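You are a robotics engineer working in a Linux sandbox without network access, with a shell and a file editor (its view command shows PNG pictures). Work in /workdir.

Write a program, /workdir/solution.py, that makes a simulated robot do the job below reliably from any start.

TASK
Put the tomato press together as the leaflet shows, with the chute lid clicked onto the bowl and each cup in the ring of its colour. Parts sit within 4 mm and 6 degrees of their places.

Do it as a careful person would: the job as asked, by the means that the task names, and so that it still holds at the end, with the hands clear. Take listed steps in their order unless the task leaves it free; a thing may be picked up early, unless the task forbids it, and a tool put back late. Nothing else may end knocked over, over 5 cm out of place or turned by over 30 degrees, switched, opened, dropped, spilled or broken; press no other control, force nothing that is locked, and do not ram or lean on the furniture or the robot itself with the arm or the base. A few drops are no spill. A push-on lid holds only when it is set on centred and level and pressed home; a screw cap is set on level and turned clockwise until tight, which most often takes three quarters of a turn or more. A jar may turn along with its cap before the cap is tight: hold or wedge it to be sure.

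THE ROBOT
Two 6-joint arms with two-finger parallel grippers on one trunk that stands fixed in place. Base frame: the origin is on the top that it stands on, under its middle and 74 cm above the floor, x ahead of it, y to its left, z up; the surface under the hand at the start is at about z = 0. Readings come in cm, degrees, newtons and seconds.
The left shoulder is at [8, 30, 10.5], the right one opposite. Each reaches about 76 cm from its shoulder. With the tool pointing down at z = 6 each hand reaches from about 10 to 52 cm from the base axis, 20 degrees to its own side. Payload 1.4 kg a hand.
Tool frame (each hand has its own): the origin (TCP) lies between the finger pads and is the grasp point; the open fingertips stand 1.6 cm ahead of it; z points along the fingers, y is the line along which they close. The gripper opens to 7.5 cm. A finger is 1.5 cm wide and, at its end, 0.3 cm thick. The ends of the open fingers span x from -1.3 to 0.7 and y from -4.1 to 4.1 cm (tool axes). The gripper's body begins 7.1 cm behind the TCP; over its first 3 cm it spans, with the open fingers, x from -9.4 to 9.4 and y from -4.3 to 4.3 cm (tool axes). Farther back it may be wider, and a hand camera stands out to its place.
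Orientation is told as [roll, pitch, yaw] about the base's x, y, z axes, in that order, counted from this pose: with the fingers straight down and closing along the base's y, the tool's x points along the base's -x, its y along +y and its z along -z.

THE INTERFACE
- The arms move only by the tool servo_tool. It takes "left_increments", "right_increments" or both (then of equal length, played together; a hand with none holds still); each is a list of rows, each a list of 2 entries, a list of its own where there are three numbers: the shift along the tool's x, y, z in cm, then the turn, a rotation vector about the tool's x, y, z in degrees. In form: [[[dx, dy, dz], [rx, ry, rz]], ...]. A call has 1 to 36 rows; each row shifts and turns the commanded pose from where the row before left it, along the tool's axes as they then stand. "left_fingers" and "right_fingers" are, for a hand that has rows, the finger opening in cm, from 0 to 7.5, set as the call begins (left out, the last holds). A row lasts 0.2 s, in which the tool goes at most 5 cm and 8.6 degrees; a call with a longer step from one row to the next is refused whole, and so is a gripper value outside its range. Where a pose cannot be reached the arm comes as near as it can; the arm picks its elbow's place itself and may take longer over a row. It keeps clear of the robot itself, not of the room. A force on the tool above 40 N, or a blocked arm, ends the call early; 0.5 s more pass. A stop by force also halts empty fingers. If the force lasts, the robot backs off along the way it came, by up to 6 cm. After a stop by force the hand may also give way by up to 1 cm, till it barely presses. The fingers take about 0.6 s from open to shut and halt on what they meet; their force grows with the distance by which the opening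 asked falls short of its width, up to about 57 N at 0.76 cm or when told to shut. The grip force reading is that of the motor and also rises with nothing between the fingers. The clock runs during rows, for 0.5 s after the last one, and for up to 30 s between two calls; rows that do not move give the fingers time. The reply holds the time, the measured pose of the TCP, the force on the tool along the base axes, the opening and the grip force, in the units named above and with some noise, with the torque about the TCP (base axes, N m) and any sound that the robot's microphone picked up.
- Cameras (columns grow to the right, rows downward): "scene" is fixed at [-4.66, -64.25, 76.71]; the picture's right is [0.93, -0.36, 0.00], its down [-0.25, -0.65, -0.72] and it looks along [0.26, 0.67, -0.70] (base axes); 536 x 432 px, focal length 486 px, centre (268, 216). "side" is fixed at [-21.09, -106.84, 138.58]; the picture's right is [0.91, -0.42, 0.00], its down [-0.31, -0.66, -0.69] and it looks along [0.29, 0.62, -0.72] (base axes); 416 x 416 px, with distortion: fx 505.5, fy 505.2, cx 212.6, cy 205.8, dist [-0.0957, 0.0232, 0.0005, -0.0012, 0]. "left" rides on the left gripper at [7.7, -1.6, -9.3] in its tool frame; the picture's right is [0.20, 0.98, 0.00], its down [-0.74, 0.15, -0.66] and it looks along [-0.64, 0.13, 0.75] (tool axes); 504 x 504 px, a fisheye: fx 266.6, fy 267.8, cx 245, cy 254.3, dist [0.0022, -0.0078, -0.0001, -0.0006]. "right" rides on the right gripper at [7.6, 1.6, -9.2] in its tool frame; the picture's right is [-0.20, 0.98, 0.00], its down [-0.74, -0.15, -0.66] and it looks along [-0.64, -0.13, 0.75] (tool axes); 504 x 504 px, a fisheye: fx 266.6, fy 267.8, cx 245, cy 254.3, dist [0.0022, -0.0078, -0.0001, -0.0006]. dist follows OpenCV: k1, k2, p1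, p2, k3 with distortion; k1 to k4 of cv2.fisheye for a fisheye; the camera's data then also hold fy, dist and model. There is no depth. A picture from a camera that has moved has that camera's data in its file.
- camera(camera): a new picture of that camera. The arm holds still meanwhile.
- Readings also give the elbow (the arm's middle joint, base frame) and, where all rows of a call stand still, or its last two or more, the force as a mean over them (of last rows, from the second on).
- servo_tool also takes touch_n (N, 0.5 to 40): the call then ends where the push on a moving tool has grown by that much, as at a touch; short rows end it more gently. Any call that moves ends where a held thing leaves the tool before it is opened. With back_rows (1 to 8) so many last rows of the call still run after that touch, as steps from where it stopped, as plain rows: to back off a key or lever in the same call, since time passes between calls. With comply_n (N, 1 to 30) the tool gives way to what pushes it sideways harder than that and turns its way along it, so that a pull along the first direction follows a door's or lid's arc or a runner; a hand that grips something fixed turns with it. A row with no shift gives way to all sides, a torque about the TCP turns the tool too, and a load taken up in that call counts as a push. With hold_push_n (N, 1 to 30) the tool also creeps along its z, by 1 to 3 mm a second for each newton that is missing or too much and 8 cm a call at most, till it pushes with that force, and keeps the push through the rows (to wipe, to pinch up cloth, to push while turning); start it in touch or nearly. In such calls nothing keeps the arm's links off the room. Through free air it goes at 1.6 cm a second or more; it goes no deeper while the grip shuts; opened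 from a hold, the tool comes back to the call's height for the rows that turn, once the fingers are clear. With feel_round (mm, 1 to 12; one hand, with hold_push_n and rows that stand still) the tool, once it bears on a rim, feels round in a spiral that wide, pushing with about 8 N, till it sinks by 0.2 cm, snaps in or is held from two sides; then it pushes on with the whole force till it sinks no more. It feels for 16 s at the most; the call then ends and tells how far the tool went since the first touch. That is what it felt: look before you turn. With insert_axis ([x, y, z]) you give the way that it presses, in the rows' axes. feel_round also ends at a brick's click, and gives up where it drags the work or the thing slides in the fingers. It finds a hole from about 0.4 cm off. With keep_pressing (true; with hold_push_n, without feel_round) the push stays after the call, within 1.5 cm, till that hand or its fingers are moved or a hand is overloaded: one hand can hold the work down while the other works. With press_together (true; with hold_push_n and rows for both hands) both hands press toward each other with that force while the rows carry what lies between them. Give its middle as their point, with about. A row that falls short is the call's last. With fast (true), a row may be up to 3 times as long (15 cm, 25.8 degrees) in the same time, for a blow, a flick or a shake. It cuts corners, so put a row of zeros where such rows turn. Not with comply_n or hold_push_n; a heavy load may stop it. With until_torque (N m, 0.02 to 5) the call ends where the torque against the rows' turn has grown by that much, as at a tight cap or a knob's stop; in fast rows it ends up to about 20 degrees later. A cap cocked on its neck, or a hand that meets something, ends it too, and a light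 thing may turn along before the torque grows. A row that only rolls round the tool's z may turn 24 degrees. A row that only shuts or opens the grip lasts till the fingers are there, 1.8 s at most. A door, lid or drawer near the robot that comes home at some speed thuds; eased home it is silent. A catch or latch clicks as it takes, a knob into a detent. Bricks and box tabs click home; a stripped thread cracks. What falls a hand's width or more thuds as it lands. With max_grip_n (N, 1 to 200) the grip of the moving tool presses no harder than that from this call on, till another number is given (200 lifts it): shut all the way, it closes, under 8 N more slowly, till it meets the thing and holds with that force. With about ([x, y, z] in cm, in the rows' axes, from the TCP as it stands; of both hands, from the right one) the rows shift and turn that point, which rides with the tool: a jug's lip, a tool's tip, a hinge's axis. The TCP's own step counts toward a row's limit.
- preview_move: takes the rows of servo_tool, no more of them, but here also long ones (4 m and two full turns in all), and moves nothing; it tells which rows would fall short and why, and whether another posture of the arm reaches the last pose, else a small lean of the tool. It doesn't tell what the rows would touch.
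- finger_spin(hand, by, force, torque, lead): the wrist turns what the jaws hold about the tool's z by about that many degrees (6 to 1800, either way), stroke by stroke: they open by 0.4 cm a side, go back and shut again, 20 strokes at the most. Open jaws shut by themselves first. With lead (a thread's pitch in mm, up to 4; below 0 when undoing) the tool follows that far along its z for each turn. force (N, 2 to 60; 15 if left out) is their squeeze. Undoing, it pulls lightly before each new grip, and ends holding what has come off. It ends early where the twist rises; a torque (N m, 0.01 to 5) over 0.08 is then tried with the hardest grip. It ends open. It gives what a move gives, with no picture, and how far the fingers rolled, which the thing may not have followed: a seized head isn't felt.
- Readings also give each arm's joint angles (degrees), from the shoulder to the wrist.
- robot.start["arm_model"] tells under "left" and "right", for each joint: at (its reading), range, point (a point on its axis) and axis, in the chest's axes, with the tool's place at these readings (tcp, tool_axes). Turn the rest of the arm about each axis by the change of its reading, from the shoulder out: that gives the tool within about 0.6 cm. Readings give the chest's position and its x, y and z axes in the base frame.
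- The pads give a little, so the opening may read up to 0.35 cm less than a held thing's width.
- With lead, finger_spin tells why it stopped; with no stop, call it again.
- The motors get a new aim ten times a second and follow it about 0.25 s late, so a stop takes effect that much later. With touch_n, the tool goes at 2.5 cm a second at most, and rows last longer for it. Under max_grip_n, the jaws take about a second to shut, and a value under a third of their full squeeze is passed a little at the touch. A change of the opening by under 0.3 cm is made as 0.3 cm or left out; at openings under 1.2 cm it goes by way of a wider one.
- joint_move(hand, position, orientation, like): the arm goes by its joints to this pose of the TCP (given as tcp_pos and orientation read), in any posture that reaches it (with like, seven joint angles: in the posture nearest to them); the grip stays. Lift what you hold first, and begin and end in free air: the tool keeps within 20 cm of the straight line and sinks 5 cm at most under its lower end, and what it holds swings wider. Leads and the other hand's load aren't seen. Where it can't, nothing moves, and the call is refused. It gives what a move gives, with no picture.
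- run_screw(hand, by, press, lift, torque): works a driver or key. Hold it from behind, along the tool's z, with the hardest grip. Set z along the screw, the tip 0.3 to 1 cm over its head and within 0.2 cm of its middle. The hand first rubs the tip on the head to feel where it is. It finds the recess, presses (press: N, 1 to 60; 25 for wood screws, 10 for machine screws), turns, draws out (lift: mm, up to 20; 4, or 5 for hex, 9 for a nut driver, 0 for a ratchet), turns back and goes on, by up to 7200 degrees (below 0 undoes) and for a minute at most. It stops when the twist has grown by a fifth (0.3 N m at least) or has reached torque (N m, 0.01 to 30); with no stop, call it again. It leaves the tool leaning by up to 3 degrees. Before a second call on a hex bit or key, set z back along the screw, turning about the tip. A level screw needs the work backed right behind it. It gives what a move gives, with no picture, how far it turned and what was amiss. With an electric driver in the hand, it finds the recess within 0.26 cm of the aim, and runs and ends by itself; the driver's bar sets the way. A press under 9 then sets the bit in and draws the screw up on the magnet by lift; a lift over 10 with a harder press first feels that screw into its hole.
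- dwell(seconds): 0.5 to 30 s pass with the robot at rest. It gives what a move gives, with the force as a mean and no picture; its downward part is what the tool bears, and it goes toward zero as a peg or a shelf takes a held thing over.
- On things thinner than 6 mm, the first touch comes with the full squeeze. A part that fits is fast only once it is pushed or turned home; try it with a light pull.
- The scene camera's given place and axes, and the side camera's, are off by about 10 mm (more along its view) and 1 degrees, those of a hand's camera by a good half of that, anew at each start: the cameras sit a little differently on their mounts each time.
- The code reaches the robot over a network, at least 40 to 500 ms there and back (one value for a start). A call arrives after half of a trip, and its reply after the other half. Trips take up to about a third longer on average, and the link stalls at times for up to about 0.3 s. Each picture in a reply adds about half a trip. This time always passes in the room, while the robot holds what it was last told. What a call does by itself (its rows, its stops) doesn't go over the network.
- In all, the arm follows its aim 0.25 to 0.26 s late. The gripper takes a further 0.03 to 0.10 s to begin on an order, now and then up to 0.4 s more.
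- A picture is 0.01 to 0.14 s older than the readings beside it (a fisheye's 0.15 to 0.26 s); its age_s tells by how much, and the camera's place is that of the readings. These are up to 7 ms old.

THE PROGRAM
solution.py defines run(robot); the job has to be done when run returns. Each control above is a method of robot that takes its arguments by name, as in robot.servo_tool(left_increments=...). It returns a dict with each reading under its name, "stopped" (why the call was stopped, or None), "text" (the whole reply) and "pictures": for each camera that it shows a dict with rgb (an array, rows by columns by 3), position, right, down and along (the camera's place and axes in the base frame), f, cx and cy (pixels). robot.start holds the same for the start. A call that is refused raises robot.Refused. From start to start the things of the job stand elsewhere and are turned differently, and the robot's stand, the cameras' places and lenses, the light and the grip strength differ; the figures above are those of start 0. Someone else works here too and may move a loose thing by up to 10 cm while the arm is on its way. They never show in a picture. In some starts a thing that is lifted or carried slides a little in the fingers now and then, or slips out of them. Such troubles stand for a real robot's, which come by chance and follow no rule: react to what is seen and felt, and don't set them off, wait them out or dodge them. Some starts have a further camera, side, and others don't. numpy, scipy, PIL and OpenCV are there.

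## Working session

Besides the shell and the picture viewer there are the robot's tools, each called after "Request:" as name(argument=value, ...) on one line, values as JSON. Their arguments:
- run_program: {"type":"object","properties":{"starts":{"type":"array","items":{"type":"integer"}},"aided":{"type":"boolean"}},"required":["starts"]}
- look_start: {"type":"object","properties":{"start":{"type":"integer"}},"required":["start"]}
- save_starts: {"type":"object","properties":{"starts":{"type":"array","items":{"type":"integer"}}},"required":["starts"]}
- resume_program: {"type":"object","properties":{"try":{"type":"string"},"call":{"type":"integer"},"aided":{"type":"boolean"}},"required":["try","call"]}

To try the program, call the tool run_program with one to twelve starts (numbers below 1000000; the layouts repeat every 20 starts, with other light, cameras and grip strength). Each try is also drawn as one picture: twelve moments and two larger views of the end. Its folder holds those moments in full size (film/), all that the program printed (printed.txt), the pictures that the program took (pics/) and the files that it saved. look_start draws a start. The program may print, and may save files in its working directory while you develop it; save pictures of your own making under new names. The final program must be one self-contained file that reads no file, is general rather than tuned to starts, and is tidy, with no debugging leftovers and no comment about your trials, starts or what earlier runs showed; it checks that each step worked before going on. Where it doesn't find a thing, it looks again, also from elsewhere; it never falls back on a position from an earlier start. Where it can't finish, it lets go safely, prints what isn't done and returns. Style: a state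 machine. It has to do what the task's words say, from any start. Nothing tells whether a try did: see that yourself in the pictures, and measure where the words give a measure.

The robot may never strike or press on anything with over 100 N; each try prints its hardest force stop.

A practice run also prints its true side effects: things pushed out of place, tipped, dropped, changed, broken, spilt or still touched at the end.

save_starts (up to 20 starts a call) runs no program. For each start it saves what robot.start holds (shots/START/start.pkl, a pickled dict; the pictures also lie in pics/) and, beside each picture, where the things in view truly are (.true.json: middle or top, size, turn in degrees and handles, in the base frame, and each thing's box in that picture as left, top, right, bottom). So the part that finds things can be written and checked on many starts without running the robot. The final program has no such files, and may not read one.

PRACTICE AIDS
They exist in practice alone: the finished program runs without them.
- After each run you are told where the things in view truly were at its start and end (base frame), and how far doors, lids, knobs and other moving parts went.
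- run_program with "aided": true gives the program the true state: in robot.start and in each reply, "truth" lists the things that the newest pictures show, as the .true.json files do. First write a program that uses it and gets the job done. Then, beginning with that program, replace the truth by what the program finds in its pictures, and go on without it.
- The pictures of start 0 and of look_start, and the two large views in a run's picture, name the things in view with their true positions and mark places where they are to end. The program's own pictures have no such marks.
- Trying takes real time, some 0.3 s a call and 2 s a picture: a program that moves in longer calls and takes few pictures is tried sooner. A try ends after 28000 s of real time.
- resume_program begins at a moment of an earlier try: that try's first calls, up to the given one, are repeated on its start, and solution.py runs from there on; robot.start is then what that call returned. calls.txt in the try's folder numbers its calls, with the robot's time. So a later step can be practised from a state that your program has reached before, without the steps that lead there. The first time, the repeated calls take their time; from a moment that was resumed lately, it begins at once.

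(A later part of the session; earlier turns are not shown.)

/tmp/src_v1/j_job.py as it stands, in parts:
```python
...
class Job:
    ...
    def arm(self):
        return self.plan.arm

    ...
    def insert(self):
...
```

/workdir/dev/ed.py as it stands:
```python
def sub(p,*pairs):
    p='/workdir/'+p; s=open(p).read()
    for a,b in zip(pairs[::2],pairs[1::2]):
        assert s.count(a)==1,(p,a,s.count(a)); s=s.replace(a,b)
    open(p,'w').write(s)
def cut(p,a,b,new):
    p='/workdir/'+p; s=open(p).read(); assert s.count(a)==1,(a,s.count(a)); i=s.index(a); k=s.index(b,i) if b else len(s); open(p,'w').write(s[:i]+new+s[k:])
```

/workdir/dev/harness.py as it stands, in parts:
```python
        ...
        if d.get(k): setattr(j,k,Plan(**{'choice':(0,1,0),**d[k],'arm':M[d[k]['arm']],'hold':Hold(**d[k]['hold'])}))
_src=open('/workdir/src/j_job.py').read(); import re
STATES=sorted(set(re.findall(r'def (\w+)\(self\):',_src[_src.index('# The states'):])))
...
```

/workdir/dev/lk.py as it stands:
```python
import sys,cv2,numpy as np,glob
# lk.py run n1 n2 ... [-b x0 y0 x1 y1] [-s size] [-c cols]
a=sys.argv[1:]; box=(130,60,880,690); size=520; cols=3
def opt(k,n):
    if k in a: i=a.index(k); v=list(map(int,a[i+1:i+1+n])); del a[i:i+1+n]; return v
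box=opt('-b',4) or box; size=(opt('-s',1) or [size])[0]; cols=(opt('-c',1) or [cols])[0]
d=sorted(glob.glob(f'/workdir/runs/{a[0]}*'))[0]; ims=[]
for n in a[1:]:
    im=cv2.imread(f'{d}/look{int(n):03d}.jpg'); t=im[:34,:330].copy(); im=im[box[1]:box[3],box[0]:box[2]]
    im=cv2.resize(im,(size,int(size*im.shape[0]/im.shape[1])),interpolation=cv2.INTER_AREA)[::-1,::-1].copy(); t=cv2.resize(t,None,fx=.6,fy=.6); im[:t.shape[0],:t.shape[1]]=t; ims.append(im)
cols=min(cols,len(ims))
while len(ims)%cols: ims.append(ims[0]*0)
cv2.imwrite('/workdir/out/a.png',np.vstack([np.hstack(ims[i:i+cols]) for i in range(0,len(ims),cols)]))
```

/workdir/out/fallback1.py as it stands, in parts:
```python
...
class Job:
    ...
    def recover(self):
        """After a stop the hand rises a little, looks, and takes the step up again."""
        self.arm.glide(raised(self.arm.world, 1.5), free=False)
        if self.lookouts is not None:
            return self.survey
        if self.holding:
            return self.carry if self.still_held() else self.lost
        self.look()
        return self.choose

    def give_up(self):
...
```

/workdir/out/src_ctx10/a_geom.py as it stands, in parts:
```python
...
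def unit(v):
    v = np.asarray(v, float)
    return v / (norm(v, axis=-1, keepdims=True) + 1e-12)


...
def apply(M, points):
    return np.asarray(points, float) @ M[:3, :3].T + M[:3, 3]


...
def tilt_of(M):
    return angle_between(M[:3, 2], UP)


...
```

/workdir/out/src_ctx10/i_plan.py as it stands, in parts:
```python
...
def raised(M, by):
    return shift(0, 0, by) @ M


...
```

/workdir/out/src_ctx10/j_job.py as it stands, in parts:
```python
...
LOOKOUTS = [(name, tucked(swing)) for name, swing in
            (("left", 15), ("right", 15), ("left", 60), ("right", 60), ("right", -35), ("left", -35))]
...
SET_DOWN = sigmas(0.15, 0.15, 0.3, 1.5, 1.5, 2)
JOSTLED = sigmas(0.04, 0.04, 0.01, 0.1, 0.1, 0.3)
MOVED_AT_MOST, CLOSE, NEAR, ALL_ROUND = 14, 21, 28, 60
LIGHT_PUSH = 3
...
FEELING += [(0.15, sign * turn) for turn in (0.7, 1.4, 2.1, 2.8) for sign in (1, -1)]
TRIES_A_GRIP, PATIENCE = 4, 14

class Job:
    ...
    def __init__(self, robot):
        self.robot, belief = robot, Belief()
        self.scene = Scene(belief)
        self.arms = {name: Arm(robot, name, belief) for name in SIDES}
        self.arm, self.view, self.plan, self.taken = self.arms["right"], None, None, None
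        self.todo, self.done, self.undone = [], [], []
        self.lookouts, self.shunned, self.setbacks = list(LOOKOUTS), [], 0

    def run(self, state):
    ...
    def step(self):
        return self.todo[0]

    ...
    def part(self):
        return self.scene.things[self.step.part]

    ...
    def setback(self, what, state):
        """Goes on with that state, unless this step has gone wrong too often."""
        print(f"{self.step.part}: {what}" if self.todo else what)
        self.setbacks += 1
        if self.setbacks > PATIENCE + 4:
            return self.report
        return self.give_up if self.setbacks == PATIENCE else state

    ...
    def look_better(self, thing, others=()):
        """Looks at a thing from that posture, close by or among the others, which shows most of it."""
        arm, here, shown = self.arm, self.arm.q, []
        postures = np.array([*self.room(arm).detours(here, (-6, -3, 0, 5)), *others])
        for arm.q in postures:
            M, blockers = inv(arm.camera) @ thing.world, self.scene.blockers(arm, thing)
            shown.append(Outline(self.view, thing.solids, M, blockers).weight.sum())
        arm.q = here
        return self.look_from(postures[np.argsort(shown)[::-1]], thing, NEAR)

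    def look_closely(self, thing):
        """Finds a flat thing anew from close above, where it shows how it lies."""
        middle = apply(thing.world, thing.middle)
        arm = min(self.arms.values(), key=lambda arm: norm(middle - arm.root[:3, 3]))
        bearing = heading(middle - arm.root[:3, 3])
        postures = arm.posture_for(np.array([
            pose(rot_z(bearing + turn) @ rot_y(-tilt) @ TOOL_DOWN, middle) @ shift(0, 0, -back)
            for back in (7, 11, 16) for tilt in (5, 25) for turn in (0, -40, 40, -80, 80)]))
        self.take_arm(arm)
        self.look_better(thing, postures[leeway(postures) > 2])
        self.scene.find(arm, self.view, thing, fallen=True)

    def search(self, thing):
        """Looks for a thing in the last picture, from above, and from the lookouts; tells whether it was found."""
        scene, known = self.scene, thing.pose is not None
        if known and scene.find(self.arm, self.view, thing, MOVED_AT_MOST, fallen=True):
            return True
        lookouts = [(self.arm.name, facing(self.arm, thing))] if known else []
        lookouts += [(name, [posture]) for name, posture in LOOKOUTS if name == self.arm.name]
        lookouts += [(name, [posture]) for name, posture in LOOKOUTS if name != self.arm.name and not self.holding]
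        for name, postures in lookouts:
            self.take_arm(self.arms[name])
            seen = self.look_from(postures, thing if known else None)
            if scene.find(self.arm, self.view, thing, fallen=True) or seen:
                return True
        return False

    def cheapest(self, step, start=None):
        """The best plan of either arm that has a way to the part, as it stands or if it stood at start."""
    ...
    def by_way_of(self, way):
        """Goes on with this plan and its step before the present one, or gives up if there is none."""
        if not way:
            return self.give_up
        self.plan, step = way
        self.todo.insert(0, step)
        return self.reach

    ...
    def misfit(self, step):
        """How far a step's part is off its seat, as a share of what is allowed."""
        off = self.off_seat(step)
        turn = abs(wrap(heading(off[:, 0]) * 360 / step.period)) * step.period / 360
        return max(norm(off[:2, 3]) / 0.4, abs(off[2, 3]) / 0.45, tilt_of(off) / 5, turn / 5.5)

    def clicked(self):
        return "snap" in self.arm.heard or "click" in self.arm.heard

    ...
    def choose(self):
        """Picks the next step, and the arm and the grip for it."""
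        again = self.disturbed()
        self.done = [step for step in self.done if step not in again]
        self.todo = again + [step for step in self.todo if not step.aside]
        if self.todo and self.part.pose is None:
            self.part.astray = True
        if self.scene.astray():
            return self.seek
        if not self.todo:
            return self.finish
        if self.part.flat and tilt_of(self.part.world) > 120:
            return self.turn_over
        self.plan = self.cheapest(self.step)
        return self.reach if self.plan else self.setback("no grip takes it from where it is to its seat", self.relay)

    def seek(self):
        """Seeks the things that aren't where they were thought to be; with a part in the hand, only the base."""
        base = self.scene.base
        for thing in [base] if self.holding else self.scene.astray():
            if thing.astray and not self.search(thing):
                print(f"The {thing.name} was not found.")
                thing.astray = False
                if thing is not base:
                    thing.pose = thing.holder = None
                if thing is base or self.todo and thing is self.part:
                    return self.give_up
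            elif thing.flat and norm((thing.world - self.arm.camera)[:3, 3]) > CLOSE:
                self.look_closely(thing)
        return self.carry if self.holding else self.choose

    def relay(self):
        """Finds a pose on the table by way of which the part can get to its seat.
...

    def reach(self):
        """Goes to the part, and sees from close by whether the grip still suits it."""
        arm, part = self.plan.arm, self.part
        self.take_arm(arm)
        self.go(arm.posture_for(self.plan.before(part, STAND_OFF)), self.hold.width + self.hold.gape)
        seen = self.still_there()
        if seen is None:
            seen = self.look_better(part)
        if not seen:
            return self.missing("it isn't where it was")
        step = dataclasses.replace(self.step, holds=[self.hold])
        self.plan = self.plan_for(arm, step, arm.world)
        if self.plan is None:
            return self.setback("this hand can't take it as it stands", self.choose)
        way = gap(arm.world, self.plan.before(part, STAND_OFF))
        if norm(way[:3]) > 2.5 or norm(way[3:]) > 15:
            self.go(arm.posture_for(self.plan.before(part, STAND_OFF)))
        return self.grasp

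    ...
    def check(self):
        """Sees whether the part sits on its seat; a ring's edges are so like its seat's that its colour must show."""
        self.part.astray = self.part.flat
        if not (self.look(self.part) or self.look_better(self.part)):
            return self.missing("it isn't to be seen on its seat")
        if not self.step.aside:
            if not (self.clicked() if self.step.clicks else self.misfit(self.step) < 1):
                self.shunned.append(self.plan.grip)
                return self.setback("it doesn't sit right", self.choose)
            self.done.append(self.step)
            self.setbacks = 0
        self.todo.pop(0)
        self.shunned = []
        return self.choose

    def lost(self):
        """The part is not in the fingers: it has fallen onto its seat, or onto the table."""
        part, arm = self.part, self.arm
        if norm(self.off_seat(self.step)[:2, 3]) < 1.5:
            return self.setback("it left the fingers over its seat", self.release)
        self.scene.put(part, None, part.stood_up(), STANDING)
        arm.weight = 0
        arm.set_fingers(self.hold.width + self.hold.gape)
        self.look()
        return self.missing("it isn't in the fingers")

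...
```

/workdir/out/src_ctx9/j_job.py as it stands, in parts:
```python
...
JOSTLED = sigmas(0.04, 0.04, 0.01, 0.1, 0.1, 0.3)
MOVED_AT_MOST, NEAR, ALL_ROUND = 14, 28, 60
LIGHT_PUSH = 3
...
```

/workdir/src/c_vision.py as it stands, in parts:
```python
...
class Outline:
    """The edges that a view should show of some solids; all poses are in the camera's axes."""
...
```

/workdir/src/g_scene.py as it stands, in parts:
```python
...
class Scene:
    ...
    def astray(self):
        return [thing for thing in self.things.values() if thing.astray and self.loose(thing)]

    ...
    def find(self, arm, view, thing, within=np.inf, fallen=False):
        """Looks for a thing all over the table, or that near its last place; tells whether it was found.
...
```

```bash
cd /workdir/dev && cat > ed1.py <<'E'
from ed import *
sub('src/j_job.py',
"MOVED_AT_MOST, CLOSE, NEAR, ALL_ROUND = 14, 21, 28, 60","MOVED_AT_MOST, NEAR, ALL_ROUND = 14, 28, 60",
"TRIES_A_GRIP, PATIENCE = 4, 14","TRIES_A_GRIP, RESEATINGS, PATIENCE = 4, 4, 14",
"        self.lookouts, self.shunned, self.setbacks = list(LOOKOUTS), [], 0\n","        self.lookouts, self.shunned, self.setbacks, self.reseatings = list(LOOKOUTS), [], 0, 0\n",
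"shown.append(Outline(self.view, thing.solids, M, blockers).weight.sum())","shown.append(Outline(self.view, thing.solids, M, blockers).weight.sum() * unit(M[:3, 3])[2])",
"that posture, close by or among the others, which shows most of it.","that posture, close by or among the others, which shows it best.",
"""Finds a flat thing anew from close above, where it shows how it lies.""","""Seeks a flat thing from close above, where it shows how it lies; tells whether it was found.""",
"""        self.scene.find(arm, self.view, thing, fallen=True)

""","""        return self.scene.find(arm, self.view, thing, fallen=True)

    def look_into_bowl(self, ring):
        \"\"\"Seeks a ring where the bowl's wall would hide it; tells whether it was found.\"\"\"
        bowl, last = self.scene.things["bowl"], ring.pose
        if bowl.pose is None:
            return False
        self.scene.put(ring, None, raised(bowl.world, 0.5), FALLEN)
        ring.astray = True
        if found := self.look_closely(ring):
            return found
        ring.pose, ring.astray = last, True
        return False

""",
"""            return True
        lookouts = [(self.arm.name, facing""","""            return True
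        if thing.flat and self.look_into_bowl(thing):
            return True
        lookouts = [(self.arm.name, facing""",
"""the present one, or gives up if there is none.\"\"\"
        if not way:
            return self.give_up
""","""the present one, if there is one.\"\"\"
        if not way:
            return self.reseat
""",
"""            elif thing.flat and norm((thing.world - self.arm.camera)[:3, 3]) > CLOSE:
""","""            elif thing.flat:
""",
"""        if self.part.flat and tilt_of(self.part.world) > 120:
""","""        if not self.step.clicks and self.misfit(self.step) < 1:
            self.scene.put(self.part, self.scene.base, self.part.world, SET_DOWN)
            return self.tick_off
        if self.part.flat and tilt_of(self.part.world) > 120:
""",
"""    def reach(self):
""","""    def reseat(self):
        \"\"\"A ring that no grip reaches in the bowl comes to lie otherwise when the bowl is lifted and set on again.\"\"\"
        ring, bowl = self.part, self.scene.things["bowl"]
        inside = ring.flat and norm(apply(inv(bowl.world) @ ring.world, ring.middle) - bowl.middle) < bowl.foot
        if not inside or self.reseatings == RESEATINGS:
            return self.give_up
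        self.todo.insert(0, next(step for step in self.done if step.part == bowl.name))
        self.done.remove(self.step)
        self.reseatings, self.shunned, ring.pose = self.reseatings + 1, [], None
        return self.choose

    def reach(self):
""")
cut('src/j_job.py',"""        if not self.step.aside:
            if not (self.clicked()""","    def lost(self)","""        if self.step.aside or (self.clicked() if self.step.clicks else self.misfit(self.step) < 1):
            return self.tick_off
        self.shunned.append(self.plan.grip)
        return self.setback("it doesn't sit right", self.choose)

    def tick_off(self):
        \"\"\"The step is done.\"\"\"
        step, self.shunned = self.todo.pop(0), []
        if not step.aside:
            self.done.append(step)
            self.setbacks = 0
        return self.choose

""")
E
python ed1.py; cd ..; awk 'length>120' src/*.py; ls runs/033_start61/state1[01]* runs/033_start65/state13*
```

```text
runs/033_start61/state102_enter.pkl
runs/033_start61/state105_lost.pkl
runs/033_start61/state105_release.pkl
runs/033_start61/state107_check.pkl
runs/033_start61/state110_choose.pkl
runs/033_start61/state110_finish.pkl
runs/033_start61/state110_give_up.pkl
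runs/033_start61/state110_seek.pkl
runs/033_start61/state110_turn_over.pkl
runs/033_start61/state112_report.pkl
runs/033_start65/state130_lost.pkl
runs/033_start65/state130_release.pkl
runs/033_start65/state132_check.pkl
runs/033_start65/state135_seek.pkl
```

```bash
cd /workdir/dev && cat > ed1.py <<'E'
from ed import *
sub('src/j_job.py',"""        return self.carry if self.holding else self.choose

    def relay""","""        if self.holding:
            return self.carry
        return self.setback("a second look doesn't bear the first out", self.seek) if self.scene.astray() else self.choose

    def relay""")
sub('src/j_job.py','''"a second look doesn't bear the first out"''','''"not all is where it was seen"''')
E
python ed1.py; cd ..; awk 'length>120' src/*.py; echo '{"resume":"/workdir/runs/033_start61/state107_check.pkl","until":"cage"}' > dev/cfg.json
```

```text
(no output)
```

Request:
resume_program(try="033_start61", call=107)

```text
start 61: the program ran to its end; ended at 414 s after 23 calls; force stops 0; side effects: none; picture: runs/034_start61/film.png
truly, at the start (base frame, cm): tomato press base middle [33.2, 8.8, 7.5], turned -86.0 degrees; green skin cup middle [29.0, -13.0, 3.9], turned -136.0 degrees; red sauce cup middle [27.8, -24.3, 3.9], turned -86.0 degrees; press bowl middle [35.0, 46.7, 3.5], turned -83.0 degrees; shaft seal middle [25.7, 26.6, 1.0], turned -17.0 degrees; wiper cage middle [36.2, 29.5, 3.6], turned -164.0 degrees; sieve basket middle [20.0, 46.5, 4.2], turned -83.0 degrees; press auger middle [18.1, -31.3, 3.7], turned 160.0 degrees; feed funnel middle [47.3, -34.6, 2.2], turned -105.0 degrees; tomato pusher middle [21.2, 36.2, 4.4], turned -83.0 degrees; chute lid middle [42.6, -15.8, 4.7], turned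 -86.0 degrees; white drying tray middle [36.4, -23.7, 0.6], turned -86.0 degrees; green drying tray middle [29.8, 38.8, 0.6], turned -83.0 degrees; press leaflet middle [60.1, 9.8, 13.3], turned -90.0 degrees
truly, at the end (base frame, cm): tomato press base middle [33.2, 8.8, 7.5], turned -86.0 degrees; green skin cup middle [26.5, 14.1, 4.0], turned -127.0 degrees; red sauce cup middle [27.2, 2.8, 4.0], turned -87.0 degrees; press bowl middle [35.8, 9.0, 13.1], turned -87.0 degrees; shaft seal middle [33.3, 7.2, 12.4], turned 160.0 degrees; wiper cage middle [36.2, 29.5, 3.6], turned -164.0 degrees; sieve basket middle [20.0, 46.5, 4.2], turned -83.0 degrees; press auger middle [18.1, -31.3, 3.7], turned 160.0 degrees; feed funnel middle [47.3, -34.6, 2.2], turned -105.0 degrees; tomato pusher middle [21.3, 36.2, 4.4], turned -83.0 degrees; chute lid middle [42.6, -15.8, 4.7], turned -86.0 degrees; green drying tray middle [29.8, 38.8, 0.6], turned -83.0 degrees; white drying tray middle [36.4, -23.7, 0.6], turned -86.0 degrees; press leaflet middle [60.1, 9.8, 13.3], turned -90.0 degrees
seal: it isn't to be seen on its seat
Not put in place: seal, cage, sieve, auger, lid, funnel, pusher.
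```

```bash
cd /workdir && cut -c1-150 runs/034_start61/log.txt | head -60; python dev/lk.py 034_start61 25 26 27 28 29 30 -c 3 -s 560 -b 0 0 1008 800
```

```text
check #107 seal 0s
  look24#108 l False seal 0.36/52 d0.67 a1.2 MISS; green cup 0.84/34 d0.10 a0.1; red cup 0.78/70 d0.15 a0.1; base 0.80/170 d0.05 a0.2; bowl 0.74/271 d
     off seat 0.00 0.00 0.00 tilt 0.0 yaw -10.0
    move#109 l n4 err 0.09 -0.02 0.04 dq 0.4 F [-5.0, 4.4, -4.7] w 5.2
  look25#110 l False seal 0.23/59 d0.15 a0.2 MISS; green cup 0.84/32 d0.05 a0.0; red cup 0.76/67 d0.11 a0.1; base 0.81/158 d0.04 a0.1; bowl 0.74/282 d
     off seat 0.00 0.00 0.00 tilt 0.0 yaw -10.0
!! seal: it isn't to be seen on its seat
seek #110 seal 11s
    find seal {'fallen': True} True 32.73 9.08 12.69 tilt 130
    move#111 l n4 err -0.02 0.12 0.13 dq 0.2 F [-1.0, 0.1, -3.3] w 5.2
  look26#112 l True seal 0.83/52 d0.61 a22.2; seal 0.87/72 d0.08 a0.2; base 0.74/100 d0.02 a0.2; bowl 0.77/268 d0.02 a0.1
    find seal {'fallen': True} True 32.78 9.13 12.72 tilt 130
choose #112 seal 33s
  plan left tilt 14 drop 0.3 cost 15.0
turn_over #112 seal 33s
reseat #112 seal 37s
choose #112 bowl 37s
  plan left tilt 14 drop 0.3 cost 15.0
tick_off #112 bowl 37s
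choose #112 seal 37s
  plan left tilt 14 drop 0.3 cost 15.0
seek #112 seal 37s
    move#113 l n4 err 0.06 0.06 -0.10 dq 0.8 F [-5.7, 3.6, -4.5] w 5.2
  look27#114 l False seal 0.87/72 d0.61 a22.4; seal 0.36/77 d0.75 a17.5 MISS; base 0.73/83 d0.08 a0.0; bowl 0.84/230 d0.01 a0.4
    find seal {'fallen': True} True 32.82 9.17 12.80 tilt 129
    move#115 l n17 err -0.01 0.06 0.02 dq 0.2 F [4.8, -2.5, 3.2] w 5.2
  look28#116 l True seal 0.85/71 d0.71 a33.0; seal 0.84/52 d0.09 a0.3; green cup 0.63/73 d0.14 a0.4; red cup 0.72/71 d0.06 a0.2; base 0.80/204 d0.10 a
    find seal {'fallen': True} True 32.75 9.41 12.93 tilt 128
choose #116 seal 73s
  plan left tilt 14 drop 0.3 cost 15.0
turn_over #116 seal 73s
reseat #116 seal 78s
choose #116 bowl 78s
  plan left tilt 14 drop 0.3 cost 15.0
tick_off #116 bowl 78s
choose #116 seal 78s
  plan left tilt 14 drop 0.3 cost 15.0
seek #116 seal 78s
    move#117 l n5 err -0.03 -0.14 -0.11 dq 0.2 F [-4.6, 0.2, -3.7] w 5.2
  look29#118 l False seal 0.83/53 d1.50 a32.2; seal 0.42/62 d0.58 a13.7 MISS; red cup 0.75/55 d0.23 a0.3; base 0.70/111 d0.03 a0.0; bowl 0.80/227 d0.0
    find seal {'fallen': True} True 32.90 9.19 12.83 tilt 129
    move#119 l n4 err -0.07 0.03 -0.09 dq 0.5 F [4.4, -2.8, 4.9] w 5.2
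  look30#120 l True seal 0.85/91 d1.26 a9.1; seal 0.86/87 d0.06 a0.1; base 0.64/57 d0.02 a0.1; bowl 0.76/185 d0.02 a0.1
    find seal {'fallen': True} True 32.93 9.13 12.75 tilt 130
choose #120 seal 119s
  plan left tilt 14 drop 0.3 cost 15.0
turn_over #120 seal 119s
reseat #120 seal 123s
choose #120 bowl 123s
  plan left tilt 14 drop 0.3 cost 15.0
tick_off #120 bowl 123s
choose #120 seal 123s
  plan left tilt 14 drop 0.3 cost 15.0
seek #120 seal 123s
    move#121 l n4 err -0.02 0.08 0.11 dq 0.5 F [2.0, -2.1, 3.9] w 5.2
  look31#122 l False seal 0.87/88 d1.51 a22.6; seal 0.35/37 d0.85 a3.2 MISS; bowl 0.79/188 d0.14 a0.3
    find seal {'fallen': True} True 32.95 9.03 12.52 tilt 129
    move#123 l n8 err 0.11 0.08 -0.13 dq 0.2 F [0.6, 0.7, 2.0] w 5.2
  look32#124 l True seal 0.88/51 d1.36 a22.6; seal 0.83/52 d0.33 a0.7; green cup 0.68/73 d0.15 a0.5; red cup 0.70/70 d0.08 a0.2; base 0.78/203 d0.13 a
    find seal {'fallen': True} True 32.89 9.38 12.86 tilt 129
```

View /workdir/out/a.png

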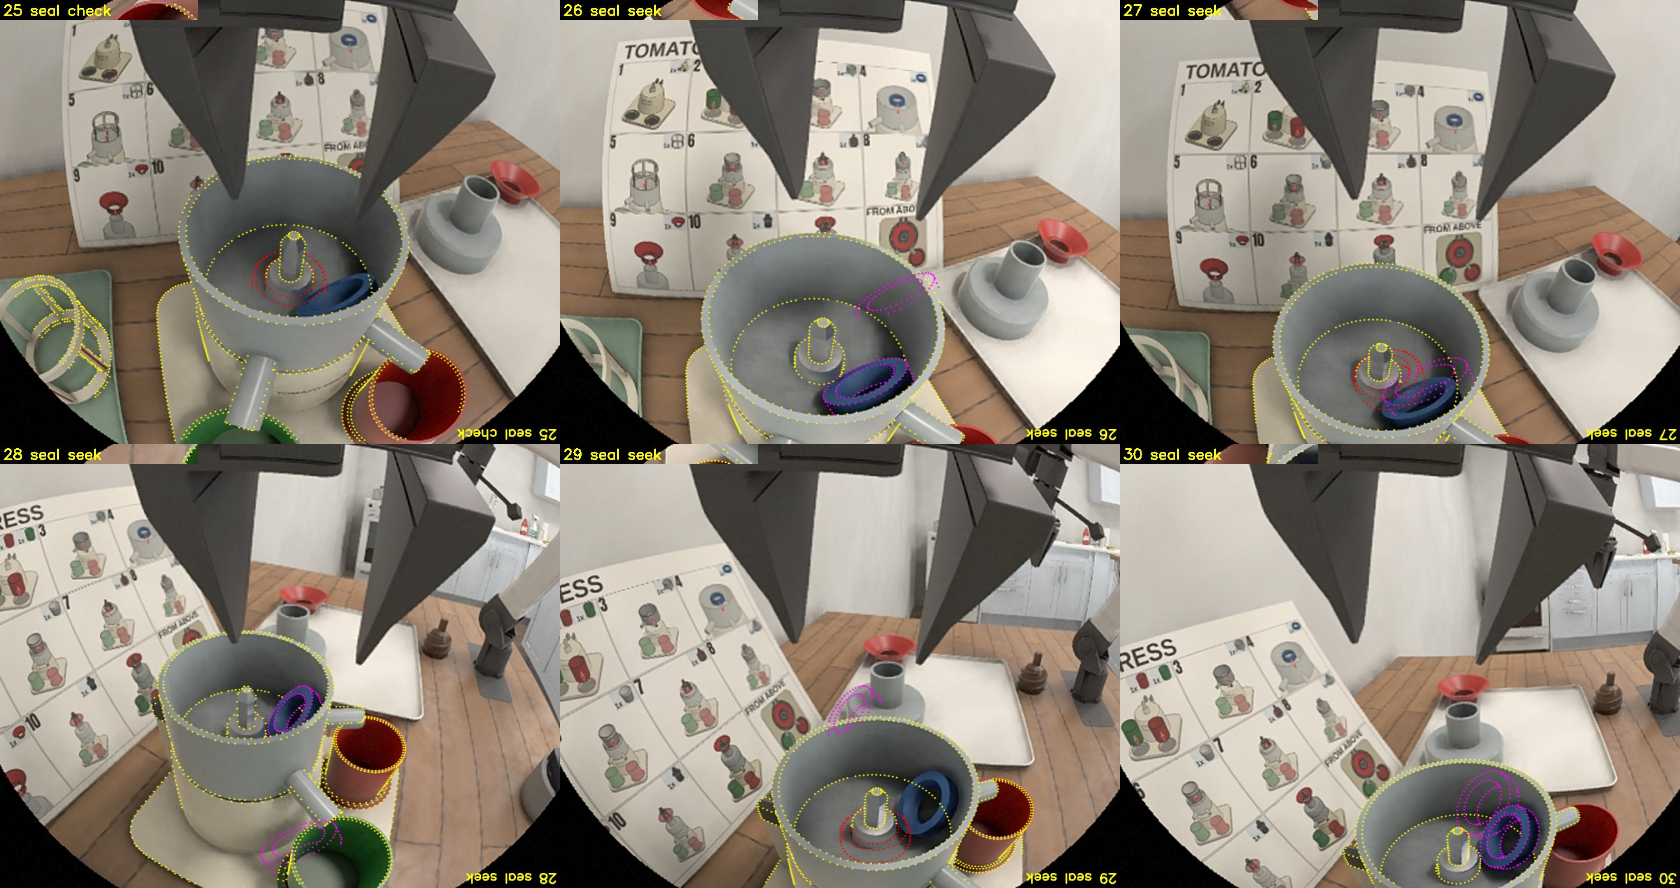

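```bash
cd /workdir/dev && cat > ed1.py <<'E'
from ed import *
sub('src/j_job.py',"""self.reseatings + 1, [], None
        return self.choose
""","""self.reseatings + 1, [], None
        self.plan = self.cheapest(self.step)
        return self.reach if self.plan else self.choose
""")
E
python ed1.py
```

```text
(no output)
```

Request:
resume_program(try="033_start61", call=107)

```text
start 61: the program ran to its end; ended at 592 s after 105 calls; force stops 0; side effects: none; picture: runs/035_start61/film.png
truly, at the start (base frame, cm): tomato press base middle [33.2, 8.8, 7.5], turned -86.0 degrees; green skin cup middle [29.0, -13.0, 3.9], turned -136.0 degrees; red sauce cup middle [27.8, -24.3, 3.9], turned -86.0 degrees; press bowl middle [35.0, 46.7, 3.5], turned -83.0 degrees; shaft seal middle [25.7, 26.6, 1.0], turned -17.0 degrees; wiper cage middle [36.2, 29.5, 3.6], turned -164.0 degrees; sieve basket middle [20.0, 46.5, 4.2], turned -83.0 degrees; press auger middle [18.1, -31.3, 3.7], turned 160.0 degrees; feed funnel middle [47.3, -34.6, 2.2], turned -105.0 degrees; tomato pusher middle [21.2, 36.2, 4.4], turned -83.0 degrees; chute lid middle [42.6, -15.8, 4.7], turned -86.0 degrees; white drying tray middle [36.4, -23.7, 0.6], turned -86.0 degrees; green drying tray middle [29.8, 38.8, 0.6], turned -83.0 degrees; press leaflet middle [60.1, 9.8, 13.3], turned -90.0 degrees
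truly, at the end (base frame, cm): tomato press base middle [33.2, 8.8, 7.5], turned -86.0 degrees; green skin cup middle [26.5, 14.1, 4.0], turned -127.0 degrees; red sauce cup middle [27.2, 2.8, 4.0], turned -87.0 degrees; press bowl middle [35.5, 8.9, 13.4], turned -86.0 degrees; shaft seal middle [33.1, 7.6, 12.4], turned 163.0 degrees; wiper cage middle [36.2, 29.5, 3.6], turned -164.0 degrees; sieve basket middle [20.0, 46.5, 4.2], turned -83.0 degrees; press auger middle [18.1, -31.3, 3.7], turned 160.0 degrees; feed funnel middle [47.3, -34.6, 2.2], turned -105.0 degrees; tomato pusher middle [21.3, 36.2, 4.4], turned -83.0 degrees; chute lid middle [42.6, -15.8, 4.7], turned -86.0 degrees; green drying tray middle [29.8, 38.8, 0.6], turned -83.0 degrees; white drying tray middle [36.4, -23.7, 0.6], turned -86.0 degrees; press leaflet middle [60.1, 9.8, 13.3], turned -90.0 degrees
seal: it isn't to be seen on its seat
Not put in place: seal, cage, sieve, auger, lid, funnel, pusher.
```

```bash
cd /workdir && cut -c1-140 runs/035_start61/log.txt | sed -n '14,75p'; python dev/lk.py 035_start61 29 30 31 32 33 34 35 36 -c 4 -s 480 -b 100 0 900 760
```

```text
  plan left tilt 14 drop 0.3 cost 15.0
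turn_over #112 seal 32s
reseat #112 seal 36s
reach #112 bowl 38s
    move#113 l n5 err 0.02 0.05 -0.15 dq 0.6 F [4.6, -2.9, 4.4] w 2.39
  look27#114 l True seal 0.86/71 d0.70 a22.4; bowl 0.76/286 d0.09 a0.2; red cup 0.63/30 d0.03 a0.0; base 0.80/153 d0.03 a0.1; cage 0.77/179 
     off seat 0.03 0.02 0.09 tilt 0.3 yaw 0.0
  plan left tilt 20 drop 0.3 cost 7.2
grasp #114 bowl 55s
    move#115 l n4 err -0.06 0.01 0.02 dq 0.3 F [6.4, -1.7, 3.1] w 2.39
  look28#116 l True bowl 0.77/285 d0.08 a0.1; red cup 0.65/33 d0.02 a0.0; base 0.79/168 d0.02 a0.1; cage 0.77/193 d0.05 a0.1
     off seat 0.03 0.02 0.09 tilt 0.3 yaw 0.0
    move#117 l n2 err 0.03 -0.01 -0.19 dq 0.4 F [5.4, -3.1, 3.3] w 2.39
    move#118 l n6 err 0.09 -0.03 -0.03 dq 0.3 F [5.4, -2.1, 3.4] w 2.39 push 0.0
    fingers 0.00 -> 0.35 50.1
    move#120 l n14 err 0.09 0.10 -0.02 dq 0.3 F [-6.1, 2.4, -7.1] w 0.35 push 0.0
  look29#121 l True bowl 0.77/253 d0.26 a2.5; red cup 0.51/36 d0.14 a0.1; base 0.89/76 d0.07 a0.2; cage 0.77/174 d0.06 a0.1
     inhand 0.14 -0.10 0.26 -1.99 -1.57 0.27 | off seat 0.02 -0.05 7.53 tilt 2.7 yaw 0.2
carry #121 bowl 80s
    move#122 l n2 err 0.07 -0.03 -0.05 dq 0.6 F [4.5, -1.0, 1.0] w 0.35
  look30#123 l True bowl 0.77/254 d0.02 a0.0; red cup 0.67/35 d0.05 a0.0; base 0.80/83 d0.07 a0.1; cage 0.78/174 d0.05 a0.1
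     inhand 0.14 -0.10 0.27 -2.00 -1.60 0.24 | off seat -0.03 0.01 7.36 tilt 0.4 yaw 0.4
  plan left tilt 20 drop 0.0 cost 7.2
enter #123 bowl 88s
    move#124 l n7 err 0.05 0.00 0.01 dq 0.6 F [5.5, -3.0, 2.4] w 0.35
  look31#125 l True bowl 0.78/250 d0.02 a0.0; red cup 0.77/41 d0.07 a0.1; base 0.79/130 d0.11 a0.1; cage 0.77/199 d0.06 a0.1
     inhand 0.14 -0.10 0.28 -1.99 -1.61 0.26 | off seat -0.10 0.01 2.59 tilt 0.3 yaw 0.1
    move#126 l n2 err 0.11 0.04 0.02 dq 0.5 F [5.4, -2.7, 1.1] w 0.35
    move#127 l n2 err 0.03 0.06 0.03 dq 0.1 F [6.8, -2.6, 2.1] w 0.35
lower #127 bowl 104s
    move#128 l n6 err -0.03 0.00 -0.07 dq 0.5 F [5.8, -2.1, 2.8] w 0.35 push 0
    move#129 l n3 err -0.02 0.03 0.06 dq 0.1 F [4.0, -1.6, 6.0] w 0.35 push 0
release #129 bowl 112s
    fingers 1.20 -> 1.24 0.0
    move#131 l n7 err 0.02 0.04 0.14 dq 0.3 F [-5.3, 2.5, -3.7] w 1.24 push 0.0
check #131 bowl 117s
  look32#132 l True bowl 0.81/288 d0.11 a0.1; red cup 0.67/26 d0.10 a0.1; base 0.79/153 d0.07 a0.2; cage 0.78/175 d0.04 a0.0
     off seat 0.04 -0.06 0.10 tilt 0.2 yaw 1.3
tick_off #132 bowl 120s
choose #132 seal 120s
  plan left tilt 20 drop 0.0 cost 7.2
seek #132 seal 120s
    move#133 l n4 err -0.05 -0.02 -0.08 dq 0.7 F [-6.5, 3.5, -6.1] w 1.24
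  look33#134 l False seal 0.34/78 d1.32 a10.7 MISS; red cup 0.62/25 d0.05 a0.0; base 0.78/134 d0.06 a0.1; bowl 0.81/261 d0.05 a0.1; cage 0.7
    find seal {'fallen': True} True 32.50 9.50 12.86 tilt 130
    move#135 l n17 err -0.26 0.14 -0.07 dq 1.0 F [5.7, -1.6, 3.8] w 1.24
  look34#136 l True seal 0.88/67 d0.71 a24.8; seal 0.88/39 d0.18 a0.3; green cup 0.68/72 d0.10 a0.2; red cup 0.72/72 d0.10 a0.1; base 0.80/2
    find seal {'fallen': True} True 32.58 9.37 12.69 tilt 130
choose #136 seal 158s
  plan left tilt 20 drop 0.0 cost 7.2
turn_over #136 seal 158s
reseat #136 seal 161s
reach #136 bowl 163s
    move#137 l n12 err 0.01 -0.10 0.03 dq 0.3 F [-4.3, 4.5, -5.2] w 2.46
  look35#138 l True seal 0.87/41 d1.71 a24.8; bowl 0.75/291 d0.04 a0.2; green cup 0.79/27 d0.09 a0.1; red cup 0.73/91 d0.10 a0.1; base 0.82/
     off seat 0.06 -0.08 0.09 tilt 0.3 yaw 0.6
  plan left tilt 20 drop 0.0 cost 6.5
grasp #138 bowl 183s
    move#139 l n4 err -0.09 -0.06 0.03 dq 0.4 F [4.6, -3.2, 3.5] w 2.46
  look36#140 l True bowl 0.75/277 d0.03 a0.1; green cup 0.83/33 d0.05 a0.1; red cup 0.75/101 d0.11 a0.0; base 0.78/197 d0.03 a0.2
     off seat 0.06 -0.08 0.09 tilt 0.3 yaw 0.5
    move#141 l n3 err 0.01 0.01 -0.02 dq 0.4 F [4.0, -4.1, 3.6] w 2.46
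```

View /workdir/out/a.png

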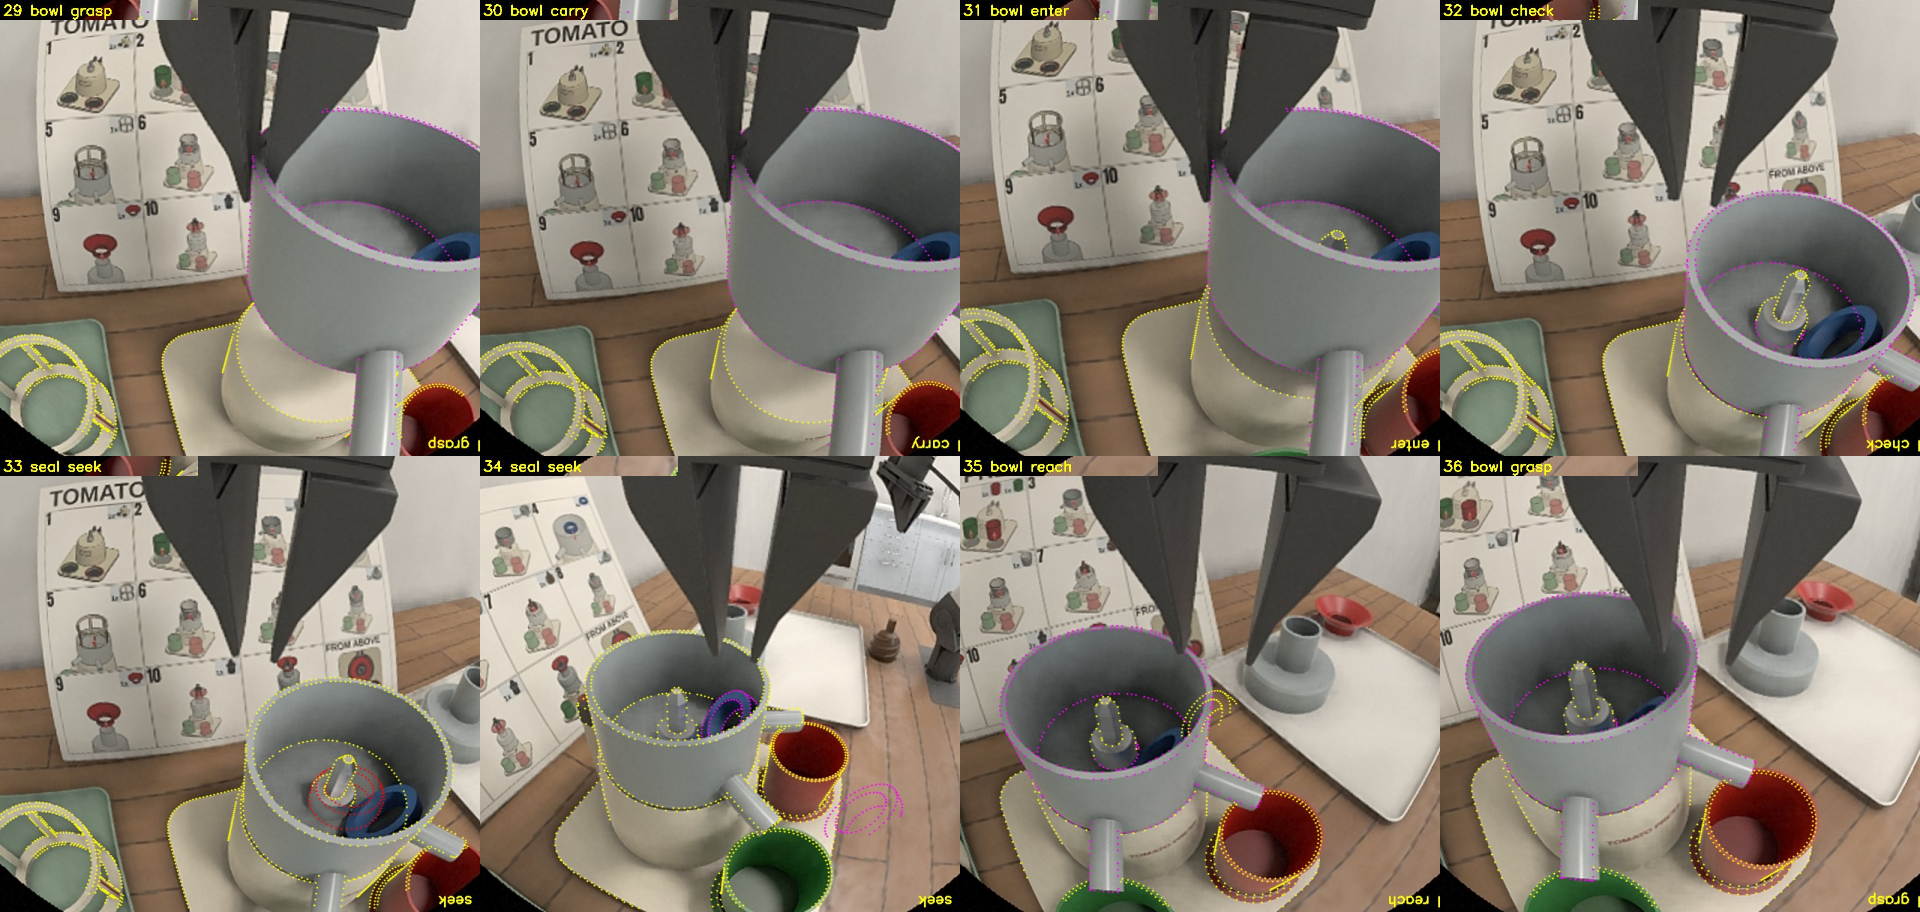

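```bash
cd /workdir && cut -c1-130 runs/035_start61/log.txt | awk '/^enter/{n++} n==4' | head -22; echo '{"resume":"/workdir/runs/033_start65/state132_check.pkl","until":"cage"}' > dev/cfg.json
```

```text
enter #197 bowl 471s
    move#198 l n3 err -0.04 0.01 -0.03 dq 0.2 F [4.6, -5.9, 2.7] w 0.3
    move#199 l n6 err -0.16 -0.03 -0.04 dq 0.2 F [4.5, -4.9, 2.1] w 0.3
  look55#200 l True bowl 0.77/225 d0.01 a0.1; green cup 0.86/32 d0.12 a0.2; red cup 0.87/45 d0.14 a0.2; base 0.79/108 d0.06 a0.0; 
     inhand -0.17 -0.17 0.04 0.86 1.59 3.37 | off seat 0.02 -0.16 2.53 tilt 0.1 yaw -0.1
    move#201 l n2 err -0.02 -0.02 0.00 dq 0.2 F [0.9, -2.3, 1.5] w 0.3
lower #201 bowl 486s
    move#202 l n6 err -0.05 -0.00 0.01 dq 0.6 F [4.1, -4.9, 1.1] w 0.3 push 0
    move#203 l n3 err -0.13 0.09 0.20 dq 0.4 F [3.1, -4.8, 2.0] w 0.3 push 0
release #203 bowl 493s
    fingers 1.20 -> 1.22 0.2
    move#205 l n7 err 0.14 -0.10 0.01 dq 0.4 F [-4.8, 3.9, -4.6] w 1.22 push 0.0
check #205 bowl 499s
  look56#206 l True bowl 0.76/284 d0.37 a3.4; red cup 0.78/20 d0.09 a0.0; base 0.72/123 d0.13 a0.1
     off seat 0.02 -0.16 0.35 tilt 3.3 yaw 0.3
tick_off #206 bowl 501s
choose #206 seal 501s
  plan left tilt 30 drop 0.0 cost 7.1
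seek #206 seal 501s
    move#207 l n7 err 0.03 -0.01 0.02 dq 0.4 F [-5.7, 6.3, -7.0] w 1.22
  look57#208 l False seal 0.22/80 d0.93 a3.9 MISS; base 0.71/82 d0.11 a0.2; bowl 0.81/213 d0.15 a0.2
    find seal {'fallen': True} True 32.75 9.55 12.79 tilt 155
```

Request:
resume_program(try="033_start65", call=132)

```text
start 65: the program ran to its end; ended at 469 s after 54 calls; force stops 0; side effects: none; picture: runs/036_start65/film.png
truly, at the start (base frame, cm): tomato press base middle [32.3, 14.0, 7.5], turned -86.0 degrees; green skin cup middle [24.0, -11.4, 3.9], turned 67.0 degrees; red sauce cup middle [31.8, -29.9, 3.9], turned -170.0 degrees; press bowl middle [37.6, 50.9, 3.5], turned -86.0 degrees; shaft seal middle [22.1, 34.8, 1.0], turned -175.0 degrees; wiper cage middle [39.4, 35.4, 3.6], turned -86.0 degrees; sieve basket middle [22.6, 51.5, 4.2], turned -86.0 degrees; press auger middle [16.4, -24.1, 3.7], turned 120.0 degrees; feed funnel middle [47.4, -27.6, 2.2], turned -85.0 degrees; tomato pusher middle [23.2, 41.2, 4.4], turned -86.0 degrees; chute lid middle [41.4, -9.6, 4.7], turned -84.0 degrees; white drying tray middle [35.3, -17.6, 0.6], turned -84.0 degrees; green drying tray middle [31.9, 43.3, 0.6], turned -86.0 degrees; press leaflet middle [60.5, 16.1, 13.3], turned -91.0 degrees
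truly, at the end (base frame, cm): tomato press base middle [32.3, 14.0, 7.5], turned -86.0 degrees; green skin cup middle [25.5, 19.2, 4.0], turned 76.0 degrees; red sauce cup middle [26.3, 7.9, 4.0], turned -137.0 degrees; press bowl middle [34.9, 14.0, 13.1], turned -85.0 degrees; shaft seal middle [35.3, 14.2, 11.1], turned 122.0 degrees; wiper cage middle [39.4, 35.4, 3.6], turned -86.0 degrees; sieve basket middle [22.6, 51.5, 4.2], turned -86.0 degrees; press auger middle [16.4, -24.1, 3.7], turned 120.0 degrees; feed funnel middle [47.4, -27.6, 2.2], turned -85.0 degrees; tomato pusher middle [23.2, 41.2, 4.4], turned -86.0 degrees; chute lid middle [41.4, -9.6, 4.7], turned -84.0 degrees; press leaflet middle [60.5, 16.1, 13.3], turned -91.0 degrees; white drying tray middle [35.3, -17.6, 0.6], turned -84.0 degrees; green drying tray middle [31.9, 43.3, 0.6], turned -86.0 degrees
seal: it isn't to be seen on its seat
seal: no grip takes it from where it is to its seat
seal: the arm was stopped: stopped in row 9 (left hand): the held thing left the tool; the commanded pose is now the measured one
seal: it left the fingers over its seat
```

```bash
cd /workdir && cat dev/cfg.json && wc -l src/*.py && cat dev/stub.py && ls out | head -50
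```

```text
{"resume":"/workdir/runs/033_start65/state132_check.pkl","until":"cage"}
    97 src/a_geom.py
   258 src/b_shapes.py
   214 src/c_vision.py
    86 src/d_parts.py
    99 src/e_kin.py
   183 src/f_belief.py
   310 src/g_scene.py
   151 src/h_arm.py
   331 src/i_plan.py
   593 src/j_job.py
  2322 total
import os
os.environ['OMP_NUM_THREADS']=os.environ['OPENBLAS_NUM_THREADS']='1'
exec(open('/workdir/dev/harness.py').read())
__pycache__
a.png
b.png
c.png
cand10.py
fallback1.py
final.py
scene0.png
scene1.png
scene2.png
scene3.png
src_ctx10
src_ctx9
```

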